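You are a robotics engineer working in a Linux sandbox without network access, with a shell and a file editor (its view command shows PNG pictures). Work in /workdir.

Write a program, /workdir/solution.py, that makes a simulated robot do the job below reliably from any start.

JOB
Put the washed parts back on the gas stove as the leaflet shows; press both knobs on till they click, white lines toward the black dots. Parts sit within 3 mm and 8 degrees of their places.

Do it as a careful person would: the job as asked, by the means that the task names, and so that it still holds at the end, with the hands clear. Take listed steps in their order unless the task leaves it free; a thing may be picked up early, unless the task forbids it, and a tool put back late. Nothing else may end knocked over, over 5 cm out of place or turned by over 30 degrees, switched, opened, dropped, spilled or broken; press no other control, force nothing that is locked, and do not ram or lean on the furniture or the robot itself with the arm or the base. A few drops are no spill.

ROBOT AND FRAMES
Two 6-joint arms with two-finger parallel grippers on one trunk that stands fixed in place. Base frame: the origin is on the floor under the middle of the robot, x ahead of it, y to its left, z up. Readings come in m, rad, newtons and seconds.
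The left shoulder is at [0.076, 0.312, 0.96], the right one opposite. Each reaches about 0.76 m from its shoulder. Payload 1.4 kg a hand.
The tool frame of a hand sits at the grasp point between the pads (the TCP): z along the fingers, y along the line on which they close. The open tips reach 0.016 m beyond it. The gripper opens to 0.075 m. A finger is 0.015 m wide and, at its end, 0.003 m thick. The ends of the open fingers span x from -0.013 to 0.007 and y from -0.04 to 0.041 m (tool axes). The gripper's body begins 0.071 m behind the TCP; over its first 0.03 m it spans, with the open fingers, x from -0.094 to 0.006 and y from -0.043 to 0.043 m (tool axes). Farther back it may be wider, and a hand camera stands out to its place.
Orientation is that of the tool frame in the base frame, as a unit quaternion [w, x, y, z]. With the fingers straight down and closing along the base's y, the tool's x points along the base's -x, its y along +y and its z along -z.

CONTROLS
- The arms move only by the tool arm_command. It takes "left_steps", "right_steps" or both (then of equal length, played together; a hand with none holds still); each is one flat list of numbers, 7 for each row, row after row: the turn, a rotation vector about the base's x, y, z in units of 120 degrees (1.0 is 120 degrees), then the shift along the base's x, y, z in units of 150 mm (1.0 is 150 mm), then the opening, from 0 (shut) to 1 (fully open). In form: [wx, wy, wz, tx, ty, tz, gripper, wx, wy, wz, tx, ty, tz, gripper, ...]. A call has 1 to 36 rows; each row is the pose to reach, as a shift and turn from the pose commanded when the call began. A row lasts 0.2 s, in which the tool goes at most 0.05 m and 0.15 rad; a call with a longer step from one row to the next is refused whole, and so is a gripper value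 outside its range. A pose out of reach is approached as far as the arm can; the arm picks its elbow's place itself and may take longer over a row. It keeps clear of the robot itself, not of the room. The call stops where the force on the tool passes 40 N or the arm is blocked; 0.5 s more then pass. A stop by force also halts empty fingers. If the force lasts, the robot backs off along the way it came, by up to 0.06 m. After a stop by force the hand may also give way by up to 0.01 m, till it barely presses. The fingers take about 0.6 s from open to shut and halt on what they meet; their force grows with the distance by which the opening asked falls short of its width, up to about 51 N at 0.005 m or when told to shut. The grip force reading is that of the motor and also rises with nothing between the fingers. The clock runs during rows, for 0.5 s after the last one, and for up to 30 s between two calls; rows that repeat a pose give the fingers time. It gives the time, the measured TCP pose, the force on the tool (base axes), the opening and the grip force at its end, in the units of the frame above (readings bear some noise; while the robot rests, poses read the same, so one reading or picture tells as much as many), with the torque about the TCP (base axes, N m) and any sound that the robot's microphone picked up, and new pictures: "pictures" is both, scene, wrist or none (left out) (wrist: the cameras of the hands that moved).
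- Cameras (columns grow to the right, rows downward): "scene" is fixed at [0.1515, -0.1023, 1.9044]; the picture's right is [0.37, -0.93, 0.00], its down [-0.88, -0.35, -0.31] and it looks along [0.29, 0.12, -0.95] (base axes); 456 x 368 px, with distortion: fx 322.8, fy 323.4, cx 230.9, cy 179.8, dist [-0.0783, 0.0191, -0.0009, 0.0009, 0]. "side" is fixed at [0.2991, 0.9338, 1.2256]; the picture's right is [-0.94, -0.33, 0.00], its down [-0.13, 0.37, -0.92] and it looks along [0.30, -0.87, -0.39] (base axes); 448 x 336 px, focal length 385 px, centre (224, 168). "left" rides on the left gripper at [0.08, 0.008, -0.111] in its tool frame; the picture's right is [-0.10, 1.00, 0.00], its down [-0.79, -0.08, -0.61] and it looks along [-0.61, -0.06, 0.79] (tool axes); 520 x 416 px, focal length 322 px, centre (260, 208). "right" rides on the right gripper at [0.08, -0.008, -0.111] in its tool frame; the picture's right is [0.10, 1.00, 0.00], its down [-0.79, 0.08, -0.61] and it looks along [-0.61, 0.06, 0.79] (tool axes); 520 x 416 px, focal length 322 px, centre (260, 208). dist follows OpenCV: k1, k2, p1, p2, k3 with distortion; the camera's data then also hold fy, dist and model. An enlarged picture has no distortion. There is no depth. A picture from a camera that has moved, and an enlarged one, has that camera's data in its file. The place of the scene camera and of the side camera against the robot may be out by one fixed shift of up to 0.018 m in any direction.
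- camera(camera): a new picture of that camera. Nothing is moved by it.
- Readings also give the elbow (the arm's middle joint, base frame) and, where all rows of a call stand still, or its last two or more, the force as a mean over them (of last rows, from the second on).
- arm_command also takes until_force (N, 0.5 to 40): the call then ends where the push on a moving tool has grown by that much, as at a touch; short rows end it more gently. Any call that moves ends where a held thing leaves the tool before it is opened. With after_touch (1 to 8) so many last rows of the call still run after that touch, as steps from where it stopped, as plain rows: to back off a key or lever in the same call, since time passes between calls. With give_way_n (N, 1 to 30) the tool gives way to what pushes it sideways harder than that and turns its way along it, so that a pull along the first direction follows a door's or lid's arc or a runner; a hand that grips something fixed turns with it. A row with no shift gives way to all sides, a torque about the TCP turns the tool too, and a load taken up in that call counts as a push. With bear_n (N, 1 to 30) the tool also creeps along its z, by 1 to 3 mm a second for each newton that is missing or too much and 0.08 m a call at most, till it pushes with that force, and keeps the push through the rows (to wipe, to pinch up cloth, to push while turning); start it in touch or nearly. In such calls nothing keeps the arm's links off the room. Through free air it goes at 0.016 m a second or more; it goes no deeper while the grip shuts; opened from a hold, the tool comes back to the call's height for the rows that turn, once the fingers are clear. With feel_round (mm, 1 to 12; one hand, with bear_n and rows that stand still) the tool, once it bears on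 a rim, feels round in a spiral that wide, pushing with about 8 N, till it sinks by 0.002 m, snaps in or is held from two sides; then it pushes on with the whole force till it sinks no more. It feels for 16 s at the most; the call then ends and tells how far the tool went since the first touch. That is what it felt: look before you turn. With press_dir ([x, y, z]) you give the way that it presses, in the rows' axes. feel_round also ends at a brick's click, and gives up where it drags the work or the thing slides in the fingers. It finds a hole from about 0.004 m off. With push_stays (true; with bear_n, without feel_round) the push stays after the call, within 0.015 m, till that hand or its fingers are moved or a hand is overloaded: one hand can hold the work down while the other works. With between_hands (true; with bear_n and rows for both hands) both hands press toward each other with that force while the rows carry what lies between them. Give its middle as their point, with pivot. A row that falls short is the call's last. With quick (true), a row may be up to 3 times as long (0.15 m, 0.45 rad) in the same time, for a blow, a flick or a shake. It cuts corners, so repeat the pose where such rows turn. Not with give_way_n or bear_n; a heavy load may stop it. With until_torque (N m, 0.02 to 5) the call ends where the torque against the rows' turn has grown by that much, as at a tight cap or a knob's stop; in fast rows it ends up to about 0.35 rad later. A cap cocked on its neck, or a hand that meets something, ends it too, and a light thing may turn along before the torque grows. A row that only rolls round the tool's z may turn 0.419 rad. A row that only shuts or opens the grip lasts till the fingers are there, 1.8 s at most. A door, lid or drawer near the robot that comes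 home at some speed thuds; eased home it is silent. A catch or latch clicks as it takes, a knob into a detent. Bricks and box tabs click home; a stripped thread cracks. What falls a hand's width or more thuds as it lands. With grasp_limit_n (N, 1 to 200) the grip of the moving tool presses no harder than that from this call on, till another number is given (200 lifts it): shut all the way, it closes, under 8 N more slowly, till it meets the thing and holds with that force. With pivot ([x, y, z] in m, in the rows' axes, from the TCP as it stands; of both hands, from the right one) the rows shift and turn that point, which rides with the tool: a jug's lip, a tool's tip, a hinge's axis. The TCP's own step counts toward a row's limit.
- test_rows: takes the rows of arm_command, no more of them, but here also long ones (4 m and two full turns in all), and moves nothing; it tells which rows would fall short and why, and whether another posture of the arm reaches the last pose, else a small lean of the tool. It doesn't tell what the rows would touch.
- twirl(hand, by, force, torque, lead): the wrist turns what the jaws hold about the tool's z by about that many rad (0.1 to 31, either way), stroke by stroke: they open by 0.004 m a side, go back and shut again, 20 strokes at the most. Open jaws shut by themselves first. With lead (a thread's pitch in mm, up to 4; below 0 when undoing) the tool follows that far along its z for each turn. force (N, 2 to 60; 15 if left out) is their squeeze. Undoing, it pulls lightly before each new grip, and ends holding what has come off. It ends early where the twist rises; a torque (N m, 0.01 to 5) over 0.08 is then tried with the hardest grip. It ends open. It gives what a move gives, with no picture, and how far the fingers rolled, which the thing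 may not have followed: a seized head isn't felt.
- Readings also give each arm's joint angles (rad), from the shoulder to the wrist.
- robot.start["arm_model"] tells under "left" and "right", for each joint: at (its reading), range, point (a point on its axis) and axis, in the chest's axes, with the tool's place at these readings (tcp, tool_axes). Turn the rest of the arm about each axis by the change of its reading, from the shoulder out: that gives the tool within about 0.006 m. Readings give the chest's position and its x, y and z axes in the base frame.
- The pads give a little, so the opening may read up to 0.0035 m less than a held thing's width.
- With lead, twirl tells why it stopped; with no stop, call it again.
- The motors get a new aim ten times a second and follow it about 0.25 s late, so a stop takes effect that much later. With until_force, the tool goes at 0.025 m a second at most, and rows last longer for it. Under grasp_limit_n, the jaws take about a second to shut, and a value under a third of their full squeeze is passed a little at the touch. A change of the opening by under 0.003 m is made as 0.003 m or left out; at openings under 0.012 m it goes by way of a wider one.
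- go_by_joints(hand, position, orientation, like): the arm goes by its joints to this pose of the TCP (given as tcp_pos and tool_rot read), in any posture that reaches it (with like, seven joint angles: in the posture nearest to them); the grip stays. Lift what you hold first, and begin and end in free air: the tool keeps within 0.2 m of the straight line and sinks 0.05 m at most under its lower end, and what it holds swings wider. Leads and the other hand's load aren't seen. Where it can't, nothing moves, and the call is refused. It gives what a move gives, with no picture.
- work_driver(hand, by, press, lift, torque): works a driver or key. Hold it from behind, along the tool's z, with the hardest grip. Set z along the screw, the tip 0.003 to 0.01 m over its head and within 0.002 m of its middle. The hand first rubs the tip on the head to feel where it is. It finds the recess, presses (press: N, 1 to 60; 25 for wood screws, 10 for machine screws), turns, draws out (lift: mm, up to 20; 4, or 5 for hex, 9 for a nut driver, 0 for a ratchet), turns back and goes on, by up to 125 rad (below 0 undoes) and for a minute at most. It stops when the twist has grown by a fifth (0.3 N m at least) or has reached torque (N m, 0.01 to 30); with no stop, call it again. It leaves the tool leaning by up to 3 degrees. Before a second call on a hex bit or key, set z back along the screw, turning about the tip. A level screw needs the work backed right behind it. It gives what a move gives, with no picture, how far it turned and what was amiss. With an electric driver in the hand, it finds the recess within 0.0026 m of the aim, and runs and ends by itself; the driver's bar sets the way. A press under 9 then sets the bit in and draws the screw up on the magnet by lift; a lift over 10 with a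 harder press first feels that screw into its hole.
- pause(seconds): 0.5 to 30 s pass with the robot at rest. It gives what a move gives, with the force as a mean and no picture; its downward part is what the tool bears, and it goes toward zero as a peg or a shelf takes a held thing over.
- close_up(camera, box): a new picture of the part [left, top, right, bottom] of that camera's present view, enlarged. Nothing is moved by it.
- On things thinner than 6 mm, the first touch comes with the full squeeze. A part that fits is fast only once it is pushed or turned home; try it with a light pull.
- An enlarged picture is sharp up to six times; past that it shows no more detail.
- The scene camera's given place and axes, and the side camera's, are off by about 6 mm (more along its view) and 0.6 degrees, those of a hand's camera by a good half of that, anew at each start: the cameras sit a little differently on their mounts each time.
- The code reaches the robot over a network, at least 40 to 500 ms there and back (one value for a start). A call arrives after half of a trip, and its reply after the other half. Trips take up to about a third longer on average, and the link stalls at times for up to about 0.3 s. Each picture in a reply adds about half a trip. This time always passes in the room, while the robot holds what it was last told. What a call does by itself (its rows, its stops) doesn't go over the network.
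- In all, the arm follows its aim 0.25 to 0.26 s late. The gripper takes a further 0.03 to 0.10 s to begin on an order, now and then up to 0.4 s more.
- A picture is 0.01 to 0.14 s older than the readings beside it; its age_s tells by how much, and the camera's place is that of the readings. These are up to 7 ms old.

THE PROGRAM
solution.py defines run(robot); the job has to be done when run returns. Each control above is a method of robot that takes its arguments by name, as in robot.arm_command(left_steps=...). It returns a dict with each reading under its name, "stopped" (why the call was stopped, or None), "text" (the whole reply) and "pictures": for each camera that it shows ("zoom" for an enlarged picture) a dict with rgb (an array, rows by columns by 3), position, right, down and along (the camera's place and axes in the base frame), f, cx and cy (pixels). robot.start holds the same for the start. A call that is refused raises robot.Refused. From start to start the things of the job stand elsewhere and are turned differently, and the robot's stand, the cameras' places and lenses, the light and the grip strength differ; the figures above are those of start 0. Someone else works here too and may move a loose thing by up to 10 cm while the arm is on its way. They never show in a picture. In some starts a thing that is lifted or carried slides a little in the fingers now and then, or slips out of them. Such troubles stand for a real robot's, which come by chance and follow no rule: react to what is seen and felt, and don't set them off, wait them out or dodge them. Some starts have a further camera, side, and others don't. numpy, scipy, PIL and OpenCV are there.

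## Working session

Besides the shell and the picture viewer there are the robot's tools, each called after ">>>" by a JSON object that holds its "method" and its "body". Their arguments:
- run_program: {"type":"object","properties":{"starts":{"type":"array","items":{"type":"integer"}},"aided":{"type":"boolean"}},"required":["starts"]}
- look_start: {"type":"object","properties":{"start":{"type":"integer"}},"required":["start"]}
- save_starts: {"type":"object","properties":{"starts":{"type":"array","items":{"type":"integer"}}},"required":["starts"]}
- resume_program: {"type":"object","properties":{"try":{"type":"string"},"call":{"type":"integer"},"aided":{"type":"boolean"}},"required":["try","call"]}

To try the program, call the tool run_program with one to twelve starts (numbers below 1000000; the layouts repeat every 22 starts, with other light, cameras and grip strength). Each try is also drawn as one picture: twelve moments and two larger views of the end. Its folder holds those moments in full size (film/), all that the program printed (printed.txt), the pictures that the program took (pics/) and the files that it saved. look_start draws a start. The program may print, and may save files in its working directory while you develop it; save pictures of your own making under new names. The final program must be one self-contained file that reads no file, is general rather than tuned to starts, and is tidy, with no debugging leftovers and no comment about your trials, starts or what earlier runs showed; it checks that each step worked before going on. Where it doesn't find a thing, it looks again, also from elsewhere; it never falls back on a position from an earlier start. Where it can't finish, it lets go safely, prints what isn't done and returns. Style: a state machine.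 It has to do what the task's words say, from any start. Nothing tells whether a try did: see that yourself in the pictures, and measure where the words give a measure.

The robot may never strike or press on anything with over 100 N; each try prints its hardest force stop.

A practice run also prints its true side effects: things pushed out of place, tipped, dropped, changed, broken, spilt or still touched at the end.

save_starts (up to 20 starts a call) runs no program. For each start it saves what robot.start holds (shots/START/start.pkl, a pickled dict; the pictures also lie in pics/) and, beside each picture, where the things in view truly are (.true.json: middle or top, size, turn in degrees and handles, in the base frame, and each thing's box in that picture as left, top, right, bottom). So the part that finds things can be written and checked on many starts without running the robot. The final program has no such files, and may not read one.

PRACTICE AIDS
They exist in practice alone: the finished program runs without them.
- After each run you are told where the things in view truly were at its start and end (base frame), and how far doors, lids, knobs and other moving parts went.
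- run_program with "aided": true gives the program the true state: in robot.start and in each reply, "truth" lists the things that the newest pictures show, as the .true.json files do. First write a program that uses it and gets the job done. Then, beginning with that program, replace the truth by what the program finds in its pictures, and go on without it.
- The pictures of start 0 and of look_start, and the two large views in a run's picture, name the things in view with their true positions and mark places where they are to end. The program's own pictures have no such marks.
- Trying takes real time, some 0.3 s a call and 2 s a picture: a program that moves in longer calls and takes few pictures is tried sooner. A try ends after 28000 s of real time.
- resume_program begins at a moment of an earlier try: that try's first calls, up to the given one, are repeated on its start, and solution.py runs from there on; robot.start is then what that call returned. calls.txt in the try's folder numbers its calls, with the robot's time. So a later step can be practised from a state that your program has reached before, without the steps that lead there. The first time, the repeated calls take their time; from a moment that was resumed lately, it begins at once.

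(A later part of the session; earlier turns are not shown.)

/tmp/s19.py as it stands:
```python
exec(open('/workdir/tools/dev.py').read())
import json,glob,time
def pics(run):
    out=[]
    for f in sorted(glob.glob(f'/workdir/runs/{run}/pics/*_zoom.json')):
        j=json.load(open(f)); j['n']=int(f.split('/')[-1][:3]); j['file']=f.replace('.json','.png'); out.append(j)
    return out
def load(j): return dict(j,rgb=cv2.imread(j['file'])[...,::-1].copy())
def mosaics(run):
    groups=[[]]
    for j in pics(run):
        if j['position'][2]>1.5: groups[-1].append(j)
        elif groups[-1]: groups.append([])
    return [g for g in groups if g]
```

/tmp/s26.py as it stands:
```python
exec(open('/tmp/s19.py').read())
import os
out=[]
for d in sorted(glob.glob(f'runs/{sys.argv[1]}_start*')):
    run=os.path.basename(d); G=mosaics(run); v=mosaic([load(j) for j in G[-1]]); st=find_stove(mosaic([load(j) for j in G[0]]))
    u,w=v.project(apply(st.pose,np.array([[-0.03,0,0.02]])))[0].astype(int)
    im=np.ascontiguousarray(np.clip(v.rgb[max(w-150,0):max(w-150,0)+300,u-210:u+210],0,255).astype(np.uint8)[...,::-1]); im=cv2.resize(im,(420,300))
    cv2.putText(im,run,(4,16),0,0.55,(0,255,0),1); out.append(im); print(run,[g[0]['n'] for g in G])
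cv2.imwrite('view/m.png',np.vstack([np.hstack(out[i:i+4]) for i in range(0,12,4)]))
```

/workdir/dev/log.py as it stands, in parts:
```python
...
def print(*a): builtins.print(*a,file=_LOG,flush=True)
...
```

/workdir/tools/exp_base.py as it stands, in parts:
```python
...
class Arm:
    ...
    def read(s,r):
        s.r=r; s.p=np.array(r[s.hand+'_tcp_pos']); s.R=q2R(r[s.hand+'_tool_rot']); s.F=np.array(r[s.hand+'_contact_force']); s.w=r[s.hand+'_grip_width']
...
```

>>> {"method": "run_program", "body": {"starts": [96,97,98,99,100,102,103,104,105,106,107,108]}}

```text
start 96: the program ran to its end; ended at 865 s after 540 calls; force stops 0; side effects: none; picture: runs/032_start96/film.png
truly, at the start (base frame, m): large burner body middle [0.547, 0.417, 0.759], turned -74.0 degrees; large burner crown middle [0.436, -0.347, 0.76], turned 106.0 degrees; large burner cap middle [0.463, 0.299, 0.759], turned 98.0 degrees; pan support middle [0.714, 0.309, 0.775], turned 20.0 degrees; small burner body middle [0.552, -0.338, 0.771], turned 0.0 degrees; small burner crown middle [0.38, 0.305, 0.748], turned -83.0 degrees; small burner cap middle [0.438, -0.485, 0.759], turned -45.0 degrees; pan support middle [0.748, -0.427, 0.775], turned -21.0 degrees; gas knob middle [0.532, 0.285, 0.764], turned 167.0 degrees; gas knob middle [0.535, -0.516, 0.752], turned -89.0 degrees; stove parts board middle [0.58, -0.385, 0.75], turned -90.0 degrees; burner parts board middle [0.568, 0.28, 0.75], turned -94.0 degrees
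truly, at the end (base frame, m): large burner body middle [0.612, 0.042, 0.808], turned -90.0 degrees; large burner crown middle [0.622, 0.042, 0.827], turned 90.0 degrees; large burner cap middle [0.622, 0.041, 0.836], turned 19.0 degrees; pan support middle [0.622, 0.041, 0.832], turned 0.0 degrees; small burner body middle [0.612, -0.142, 0.808], turned -91.0 degrees; small burner crown middle [0.621, -0.143, 0.827], turned 178.0 degrees; small burner cap middle [0.621, -0.143, 0.836], turned 75.0 degrees; pan support middle [0.622, -0.141, 0.832], turned 0.0 degrees; gas knob middle [0.499, 0.042, 0.824], turned -91.0 degrees; gas knob middle [0.499, -0.142, 0.824], turned -89.0 degrees

start 97: the program ran to its end; ended at 824 s after 559 calls; force stops 0; side effects: none; picture: runs/032_start97/film.png
truly, at the start (base frame, m): large burner body middle [0.592, 0.362, 0.759], turned 5.0 degrees; large burner crown middle [0.529, -0.592, 0.748], turned 13.0 degrees; large burner cap middle [0.458, 0.175, 0.759], turned -82.0 degrees; pan support middle [0.687, 0.22, 0.775], turned 178.0 degrees; small burner body middle [0.552, -0.388, 0.771], turned 0.0 degrees; small burner crown middle [0.418, 0.34, 0.755], turned 17.0 degrees; small burner cap middle [0.424, -0.526, 0.759], turned -146.0 degrees; pan support middle [0.735, -0.482, 0.775], turned 140.0 degrees; gas knob middle [0.538, 0.183, 0.764], turned 132.0 degrees; gas knob middle [0.44, -0.414, 0.764], turned 133.0 degrees; stove parts board middle [0.58, -0.435, 0.75], turned -90.0 degrees
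truly, at the end (base frame, m): large burner body middle [0.612, -0.009, 0.808], turned -90.0 degrees; large burner crown middle [0.62, -0.009, 0.827], turned 27.0 degrees; large burner cap middle [0.62, -0.009, 0.836], turned -110.0 degrees; pan support middle [0.622, -0.008, 0.832], turned -180.0 degrees; small burner body middle [0.612, -0.192, 0.808], turned -90.0 degrees; small burner crown middle [0.62, -0.192, 0.827], turned -108.0 degrees; small burner cap middle [0.621, -0.192, 0.836], turned -170.0 degrees; pan support middle [0.621, -0.192, 0.832], turned -180.0 degrees; gas knob middle [0.499, -0.008, 0.824], turned -91.0 degrees; gas knob middle [0.499, -0.192, 0.824], turned -91.0 degrees

start 98: the program ran to its end; ended at 678 s after 475 calls; force stops 0; side effects: none; picture: runs/032_start98/film.png
truly, at the start (base frame, m): large burner body middle [0.552, 0.282, 0.771], turned 0.0 degrees; large burner crown middle [0.43, -0.381, 0.76], turned 179.0 degrees; large burner cap middle [0.46, 0.214, 0.759], turned 123.0 degrees; pan support middle [0.74, 0.249, 0.775], turned 152.0 degrees; small burner body middle [0.552, -0.388, 0.771], turned 0.0 degrees; small burner crown middle [0.404, 0.103, 0.748], turned 93.0 degrees; small burner cap middle [0.634, -0.35, 0.759], turned 4.0 degrees; pan support middle [0.675, -0.51, 0.775], turned -88.0 degrees; gas knob middle [0.54, 0.173, 0.764], turned -20.0 degrees; gas knob middle [0.424, -0.551, 0.759], turned -50.0 degrees; stove parts board middle [0.58, -0.435, 0.75], turned -90.0 degrees
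truly, at the end (base frame, m): large burner body middle [0.613, -0.008, 0.808], turned -90.0 degrees; large burner crown middle [0.621, -0.008, 0.827], turned 166.0 degrees; large burner cap middle [0.622, -0.007, 0.836], turned 100.0 degrees; pan support middle [0.622, -0.009, 0.832], turned 180.0 degrees; small burner body middle [0.613, -0.192, 0.808], turned -91.0 degrees; small burner crown middle [0.622, -0.192, 0.827], turned 24.0 degrees; small burner cap middle [0.623, -0.192, 0.836], turned 9.0 degrees; pan support middle [0.622, -0.191, 0.832], turned -90.0 degrees; gas knob middle [0.499, -0.008, 0.824], turned -91.0 degrees; gas knob middle [0.499, -0.192, 0.824], turned -90.0 degrees

start 99: the program ran to its end; ended at 1200 s after 589 calls; force stops 0; side effects: none; picture: runs/032_start99/film.png
truly, at the start (base frame, m): large burner body middle [0.495, 0.39, 0.759], turned -141.0 degrees; large burner crown middle [0.593, -0.58, 0.748], turned 140.0 degrees; large burner cap middle [0.464, 0.191, 0.759], turned -90.0 degrees; pan support middle [0.726, 0.305, 0.775], turned 146.0 degrees; small burner body middle [0.552, -0.389, 0.771], turned 0.0 degrees; small burner crown middle [0.427, 0.268, 0.76], turned 155.0 degrees; small burner cap middle [0.404, -0.454, 0.753], turned -4.0 degrees; pan support middle [0.663, -0.435, 0.781], turned -90.0 degrees; gas knob middle [0.539, 0.179, 0.764], turned -20.0 degrees; gas knob middle [0.42, -0.211, 0.752], turned 106.0 degrees; stove parts board middle [0.58, -0.435, 0.75], turned -90.0 degrees; burner parts board middle [0.579, 0.241, 0.75], turned -90.0 degrees
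truly, at the end (base frame, m): large burner body middle [0.612, -0.008, 0.808], turned -89.0 degrees; large burner crown middle [0.62, -0.009, 0.827], turned -144.0 degrees; large burner cap middle [0.619, -0.008, 0.836], turned -115.0 degrees; pan support middle [0.622, -0.008, 0.832], turned 180.0 degrees; small burner body middle [0.612, -0.192, 0.808], turned -90.0 degrees; small burner crown middle [0.621, -0.192, 0.827], turned 113.0 degrees; small burner cap middle [0.62, -0.192, 0.836], turned 124.0 degrees; pan support middle [0.621, -0.193, 0.832], turned -90.0 degrees; gas knob middle [0.499, -0.008, 0.824], turned -90.0 degrees; gas knob middle [0.499, -0.192, 0.824], turned -91.0 degrees
truly, parts that move: brown carton left bottom flap turns from 90 (shut) to 0 (open) degrees: 0 at the start, 0 to 0 on the way, 0 at the end; brown carton front bottom flap turns from 90 (shut) to 0 (open) degrees: 0 at the start, 0 to 0 on the way, 0 at the end; brown carton back bottom flap turns from 90 (shut) to 0 (open) degrees: 0 at the start, 0 to 0 on the way, 0 at the end
Trouble with the left arm: stopped in row 8 (left hand): the held thing left the tool; the commanded pose is now the measured one
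Trouble with the right arm: stopped in row 6 (right hand): the held thing left the tool; the commanded pose is now the measured one

start 100: the program ran to its end; ended at 916 s after 558 calls; force stops 0; side effects: none; picture: runs/032_start100/film.png
truly, at the start (base frame, m): large burner body middle [0.458, 0.373, 0.76], turned -88.0 degrees; large burner crown middle [0.401, -0.161, 0.748], turned 52.0 degrees; large burner cap middle [0.462, 0.19, 0.759], turned -92.0 degrees; pan support middle [0.624, 0.316, 0.776], turned 7.0 degrees; small burner body middle [0.552, -0.388, 0.771], turned 0.0 degrees; small burner crown middle [0.419, 0.032, 0.748], turned -3.0 degrees; small burner cap middle [0.45, -0.554, 0.752], turned 172.0 degrees; pan support middle [0.703, -0.501, 0.775], turned -179.0 degrees; gas knob middle [0.536, 0.175, 0.764], turned -22.0 degrees; gas knob middle [0.415, -0.306, 0.752], turned -71.0 degrees; stove parts board middle [0.58, -0.435, 0.75], turned -90.0 degrees; burner parts board middle [0.578, 0.235, 0.75], turned -92.0 degrees
truly, at the end (base frame, m): large burner body middle [0.612, -0.008, 0.808], turned -90.0 degrees; large burner crown middle [0.622, -0.007, 0.827], turned 98.0 degrees; large burner cap middle [0.622, -0.007, 0.836], turned -117.0 degrees; pan support middle [0.622, -0.009, 0.832], turned 0.0 degrees; small burner body middle [0.612, -0.192, 0.808], turned -90.0 degrees; small burner crown middle [0.62, -0.192, 0.827], turned 21.0 degrees; small burner cap middle [0.62, -0.192, 0.836], turned -101.0 degrees; pan support middle [0.621, -0.192, 0.832], turned -180.0 degrees; gas knob middle [0.499, -0.008, 0.824], turned -89.0 degrees; gas knob middle [0.499, -0.192, 0.824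], turned -90.0 degrees
Trouble with the right arm: stopped in row 5 (right hand): the held thing left the tool; the commanded pose is now the measured one

start 102: the program ran to its end; ended at 883 s after 592 calls; force stops 0; side effects: none; picture: runs/032_start102/film.png
truly, at the start (base frame, m): large burner body middle [0.432, 0.433, 0.76], turned 148.0 degrees; large burner crown middle [0.559, -0.471, 0.76], turned 91.0 degrees; large burner cap middle [0.465, 0.235, 0.759], turned -90.0 degrees; pan support middle [0.663, 0.285, 0.781], turned -90.0 degrees; small burner body middle [0.552, -0.339, 0.771], turned 0.0 degrees; small burner crown middle [0.601, 0.426, 0.748], turned 66.0 degrees; small burner cap middle [0.402, -0.448, 0.75], turned -125.0 degrees; pan support middle [0.747, -0.429, 0.775], turned -22.0 degrees; gas knob middle [0.553, 0.255, 0.764], turned 22.0 degrees; gas knob middle [0.453, -0.524, 0.752], turned 78.0 degrees; stove parts board middle [0.58, -0.385, 0.75], turned -90.0 degrees; burner parts board middle [0.58, 0.285, 0.75], turned -90.0 degrees
truly, at the end (base frame, m): large burner body middle [0.613, 0.041, 0.808], turned -89.0 degrees; large burner crown middle [0.622, 0.042, 0.827], turned 169.0 degrees; large burner cap middle [0.622, 0.042, 0.836], turned -143.0 degrees; pan support middle [0.622, 0.042, 0.832], turned -90.0 degrees; small burner body middle [0.612, -0.143, 0.808], turned -90.0 degrees; small burner crown middle [0.62, -0.143, 0.827], turned -24.0 degrees; small burner cap middle [0.621, -0.143, 0.836], turned 144.0 degrees; pan support middle [0.622, -0.142, 0.832], turned 0.0 degrees; gas knob middle [0.499, 0.042, 0.824], turned -89.0 degrees; gas knob middle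 [0.499, -0.142, 0.824], turned -90.0 degrees

start 103: the program ran to its end; ended at 873 s after 552 calls; force stops 0; side effects: none; picture: runs/032_start103/film.png
truly, at the start (base frame, m): large burner body middle [0.554, 0.372, 0.759], turned -167.0 degrees; large burner crown middle [0.409, -0.298, 0.748], turned 177.0 degrees; large burner cap middle [0.516, 0.151, 0.759], turned 130.0 degrees; pan support middle [0.726, 0.284, 0.775], turned 43.0 degrees; small burner body middle [0.552, -0.388, 0.771], turned 0.0 degrees; small burner crown middle [0.432, 0.35, 0.754], turned -102.0 degrees; small burner cap middle [0.507, -0.499, 0.759], turned 158.0 degrees; pan support middle [0.699, -0.532, 0.775], turned 129.0 degrees; gas knob middle [0.532, 0.238, 0.764], turned 90.0 degrees; gas knob middle [0.398, -0.494, 0.758], turned 36.0 degrees; stove parts board middle [0.58, -0.435, 0.75], turned -90.0 degrees
truly, at the end (base frame, m): large burner body middle [0.613, -0.009, 0.808], turned -89.0 degrees; large burner crown middle [0.621, -0.008, 0.827], turned 137.0 degrees; large burner cap middle [0.621, -0.009, 0.836], turned 129.0 degrees; pan support middle [0.621, -0.008, 0.832], turned 0.0 degrees; small burner body middle [0.612, -0.192, 0.808], turned -90.0 degrees; small burner crown middle [0.62, -0.192, 0.827], turned -139.0 degrees; small burner cap middle [0.62, -0.192, 0.836], turned -136.0 degrees; pan support middle [0.622, -0.191, 0.832], turned -180.0 degrees; gas knob middle [0.499, -0.008, 0.824], turned -89.0 degrees; gas knob middle [0.499, -0.192, 0.824], turned -90.0 degrees

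start 104: the program ran to its end; ended at 720 s after 425 calls; force stops 0; side effects: none; picture: runs/032_start104/film.png
truly, at the start (base frame, m): large burner body middle [0.551, 0.34, 0.771], turned 2.0 degrees; large burner crown middle [0.48, -0.3, 0.76], turned 177.0 degrees; large burner cap middle [0.468, 0.241, 0.759], turned -88.0 degrees; pan support middle [0.718, 0.371, 0.775], turned 147.0 degrees; small burner body middle [0.552, -0.339, 0.771], turned 0.0 degrees; small burner crown middle [0.418, 0.106, 0.748], turned -14.0 degrees; small burner cap middle [0.399, -0.116, 0.747], turned -72.0 degrees; pan support middle [0.711, -0.412, 0.775], turned -170.0 degrees; gas knob middle [0.541, 0.257, 0.764], turned -141.0 degrees; gas knob middle [0.447, -0.382, 0.764], turned 40.0 degrees; gas stove middle [0.6, -0.05, 0.784], turned -90.0 degrees
truly, at the end (base frame, m): large burner body middle [0.612, 0.042, 0.808], turned -90.0 degrees; large burner crown middle [0.621, 0.042, 0.827], turned 176.0 degrees; large burner cap middle [0.621, 0.042, 0.836], turned -143.0 degrees; pan support middle [0.621, 0.042, 0.832], turned 179.0 degrees; small burner body middle [0.613, -0.141, 0.808], turned -91.0 degrees; small burner crown middle [0.622, -0.141, 0.827], turned 7.0 degrees; small burner cap middle [0.623, -0.141, 0.836], turned -31.0 degrees; pan support middle [0.622, -0.142, 0.832], turned -180.0 degrees; gas knob middle [0.499, 0.042, 0.824], turned -90.0 degrees; gas knob middle [0.499, -0.142, 0.824], turned -90.0 degrees

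start 105: the program ran to its end; ended at 849 s after 582 calls; force stops 0; side effects: none; picture: runs/032_start105/film.png
truly, at the start (base frame, m): large burner body middle [0.532, 0.425, 0.759], turned 100.0 degrees; large burner crown middle [0.405, -0.367, 0.757], turned 176.0 degrees; large burner cap middle [0.464, 0.237, 0.759], turned -86.0 degrees; pan support middle [0.658, 0.3, 0.781], turned -86.0 degrees; small burner body middle [0.552, -0.338, 0.771], turned 0.0 degrees; small burner crown middle [0.415, 0.105, 0.748], turned -73.0 degrees; small burner cap middle [0.416, -0.211, 0.747], turned 77.0 degrees; pan support middle [0.7, -0.424, 0.775], turned -163.0 degrees; gas knob middle [0.54, 0.23, 0.764], turned -16.0 degrees; gas knob middle [0.473, -0.436, 0.764], turned 37.0 degrees; gas stove middle [0.6, -0.05, 0.784], turned -90.0 degrees; stove parts board middle [0.58, -0.385, 0.75], turned -90.0 degrees
truly, at the end (base frame, m): large burner body middle [0.612, 0.042, 0.808], turned -90.0 degrees; large burner crown middle [0.62, 0.041, 0.827], turned -75.0 degrees; large burner cap middle [0.621, 0.042, 0.836], turned -101.0 degrees; pan support middle [0.622, 0.041, 0.832], turned -90.0 degrees; small burner body middle [0.613, -0.141, 0.808], turned -90.0 degrees; small burner crown middle [0.621, -0.141, 0.827], turned -57.0 degrees; small burner cap middle [0.62, -0.141, 0.836], turned 121.0 degrees; pan support middle [0.621, -0.142, 0.832], turned -179.0 degrees; gas knob middle [0.499, 0.042, 0.824], turned -90.0 degrees; gas knob middle [0.499, -0.142, 0.824], turned -90.0 degrees
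Trouble with the left arm: stopped in row 6 (left hand): the held thing left the tool; the commanded pose is now the measured one

start 106: the program ran to its end; ended at 883 s after 523 calls; force stops 0; side effects: none; picture: runs/032_start106/film.png
truly, at the start (base frame, m): large burner body middle [0.575, 0.407, 0.759], turned 167.0 degrees; large burner crown middle [0.465, -0.38, 0.76], turned -90.0 degrees; large burner cap middle [0.456, 0.194, 0.759], turned -166.0 degrees; pan support middle [0.725, 0.294, 0.775], turned -30.0 degrees; small burner body middle [0.552, -0.388, 0.771], turned 0.0 degrees; small burner crown middle [0.419, 0.083, 0.748], turned 4.0 degrees; small burner cap middle [0.461, -0.516, 0.759], turned 1.0 degrees; pan support middle [0.695, -0.471, 0.775], turned -117.0 degrees; gas knob middle [0.553, 0.251, 0.764], turned -17.0 degrees; gas knob middle [0.389, -0.415, 0.752], turned 36.0 degrees; gas stove middle [0.6, -0.1, 0.784], turned -90.0 degrees; burner parts board middle [0.574, 0.256, 0.75], turned -93.0 degrees
truly, at the end (base frame, m): large burner body middle [0.613, -0.008, 0.808], turned -90.0 degrees; large burner crown middle [0.621, -0.008, 0.827], turned -24.0 degrees; large burner cap middle [0.621, -0.008, 0.836], turned 171.0 degrees; pan support middle [0.622, -0.009, 0.832], turned 0.0 degrees; small burner body middle [0.612, -0.192, 0.808], turned -90.0 degrees; small burner crown middle [0.62, -0.192, 0.827], turned 21.0 degrees; small burner cap middle [0.619, -0.192, 0.836], turned 68.0 degrees; pan support middle [0.622, -0.193, 0.832], turned -90.0 degrees; gas knob middle [0.499, -0.008, 0.824], turned -91.0 degrees; gas knob middle [0.499, -0.192, 0.824], turned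 -90.0 degrees

start 107: the program ran to its end; ended at 994 s after 534 calls; force stops 0; side effects: none; picture: runs/032_start107/film.png
truly, at the start (base frame, m): large burner body middle [0.46, 0.346, 0.759], turned -178.0 degrees; large burner crown middle [0.441, -0.624, 0.748], turned 81.0 degrees; large burner cap middle [0.465, 0.135, 0.759], turned -90.0 degrees; pan support middle [0.691, 0.148, 0.775], turned 0.0 degrees; small burner body middle [0.536, -0.509, 0.771], turned 4.0 degrees; small burner crown middle [0.574, 0.33, 0.748], turned -44.0 degrees; small burner cap middle [0.534, -0.637, 0.747], turned -99.0 degrees; pan support middle [0.682, -0.509, 0.781], turned -105.0 degrees; gas knob middle [0.54, 0.135, 0.764], turned 109.0 degrees; gas knob middle [0.428, -0.51, 0.764], turned 132.0 degrees; stove parts board middle [0.58, -0.485, 0.75], turned -90.0 degrees; burner parts board middle [0.58, 0.185, 0.75], turned -90.0 degrees
truly, at the end (base frame, m): large burner body middle [0.612, -0.058, 0.808], turned -90.0 degrees; large burner crown middle [0.62, -0.059, 0.827], turned 171.0 degrees; large burner cap middle [0.621, -0.058, 0.836], turned -88.0 degrees; pan support middle [0.622, -0.058, 0.832], turned 0.0 degrees; small burner body middle [0.612, -0.242, 0.808], turned -90.0 degrees; small burner crown middle [0.62, -0.242, 0.827], turned -54.0 degrees; small burner cap middle [0.62, -0.243, 0.836], turned -48.0 degrees; pan support middle [0.621, -0.241, 0.832], turned -90.0 degrees; gas knob middle [0.499, -0.058, 0.824], turned -92.0 degrees; gas knob middle [0.499, -0.242, 0.824], turned -90.0 degrees

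start 108: the program ran to its end; ended at 781 s after 465 calls; force stops 0; side effects: none; picture: runs/032_start108/film.png
truly, at the start (base frame, m): large burner body middle [0.552, 0.281, 0.771], turned 0.0 degrees; large burner crown middle [0.525, -0.491, 0.76], turned 169.0 degrees; large burner cap middle [0.455, 0.158, 0.759], turned -156.0 degrees; pan support middle [0.698, 0.259, 0.775], turned -70.0 degrees; small burner body middle [0.552, -0.388, 0.771], turned 0.0 degrees; small burner crown middle [0.419, 0.294, 0.76], turned -58.0 degrees; small burner cap middle [0.439, -0.469, 0.759], turned -122.0 degrees; pan support middle [0.693, -0.468, 0.775], turned -155.0 degrees; gas knob middle [0.54, 0.19, 0.764], turned -70.0 degrees; gas knob middle [0.508, -0.583, 0.752], turned -21.0 degrees; burner parts board middle [0.58, 0.235, 0.75], turned -90.0 degrees; gas stove middle [0.6, -0.1, 0.784], turned -90.0 degrees; stove parts board middle [0.58, -0.435, 0.75], turned -90.0 degrees
truly, at the end (base frame, m): large burner body middle [0.612, -0.008, 0.808], turned -90.0 degrees; large burner crown middle [0.62, -0.008, 0.827], turned -134.0 degrees; large burner cap middle [0.621, -0.008, 0.836], turned -157.0 degrees; pan support middle [0.621, -0.008, 0.832], turned -90.0 degrees; small burner body middle [0.613, -0.192, 0.808], turned -91.0 degrees; small burner crown middle [0.621, -0.192, 0.827], turned -43.0 degrees; small burner cap middle [0.622, -0.191, 0.836], turned -162.0 degrees; pan support middle [0.621, -0.192, 0.832], turned -180.0 degrees; gas knob middle [0.499, -0.008, 0.824], turned -89.0 degrees; gas knob middle [0.499, -0.192, 0.824], turned -89.0 degrees
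```

```bash
cd /workdir; rm -f view/m.png; python /tmp/s26.py 032; ls -la view/m.png; for r in 030 031 032; do echo "run $r: tries $(ls -d runs/${r}_* | wc -l), slips $(cat runs/${r}_*/printed.txt | grep -c 'held thing left') in $(grep -l 'held thing left' runs/${r}_*/printed.txt | wc -l) tries, not done: $(grep -l 'Not done' runs/${r}_*/printed.txt | tr '\n' ' ')"; done; cat runs/03[012]_*/printed.txt | grep -v 'held thing left' | sort | uniq -c; for d in runs/032_*; do echo -n "$(grep -c -i 'snap\|click' $d/calls.txt) "; done; echo; md5sum solution.py runs/03[012]_*/solution.py | cut -c1-32 | sort | uniq -c
```

```text
032_start100 [6, 200, 482, 596]
032_start102 [6, 629]
032_start103 [6, 590]
032_start104 [6, 462]
032_start105 [6, 290, 618]
032_start106 [6, 561]
032_start107 [6, 573]
032_start108 [6, 503]
032_start96 [6, 58, 574]
032_start97 [6, 600]
032_start98 [6, 510]
032_start99 [6, 68, 254, 324, 627]
-rw-r--r-- 1 agent agent 2384721 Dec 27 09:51 view/m.png
run 030: tries 12, slips 5 in 4 tries, not done: 
run 031: tries 12, slips 2 in 1 tries, not done: runs/031_start115/printed.txt 
run 032: tries 12, slips 4 in 3 tries, not done: 
      1 Not done: the gas knob of the right burner is not in its place.
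0 0 0 0 0 0 0 0 0 0 0 0 
     37 74c71b99ae95bb135e2ed22f0fd09b62
```

View /workdir/view/m.png

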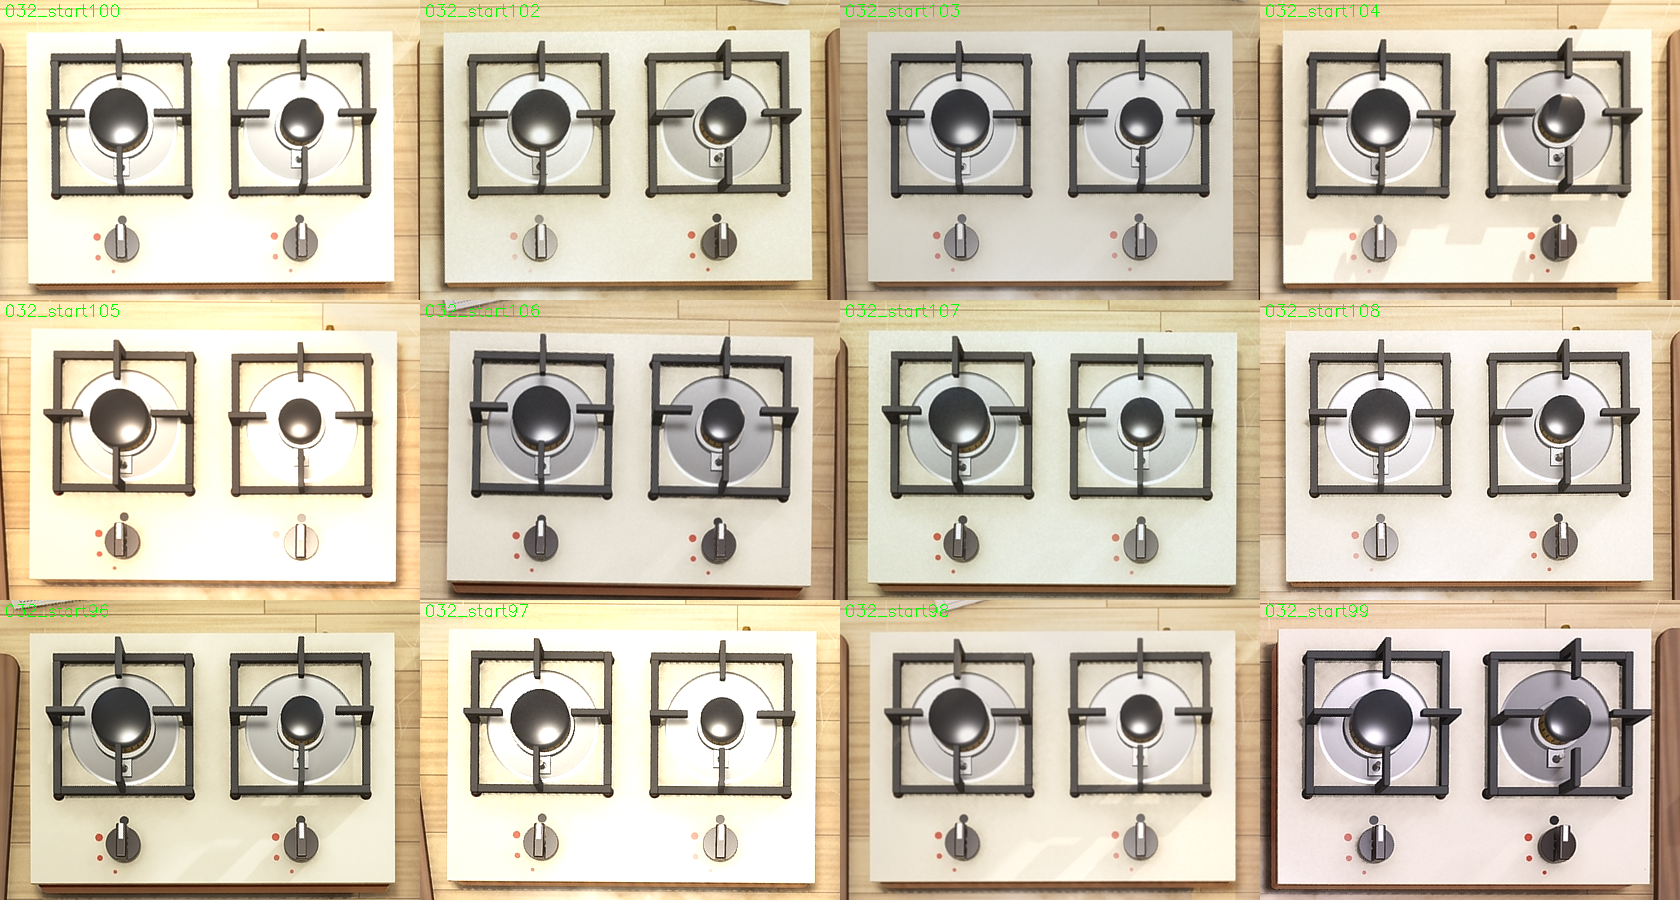

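```bash
cd /workdir; sed -n 400,404p runs/032_start108/calls.txt | cut -c1-200; python -c "
import ast;s=open('solution.py').read();ast.parse(s);print('ok', 'open(' in s, '#D' in s, 'truth' in s)"
```

```text
400 687.1 s close_up
401 688.8 s arm_command
402 689.9 s arm_command
403 691.0 s arm_command
404 692.1 s arm_command
ok False False False
```

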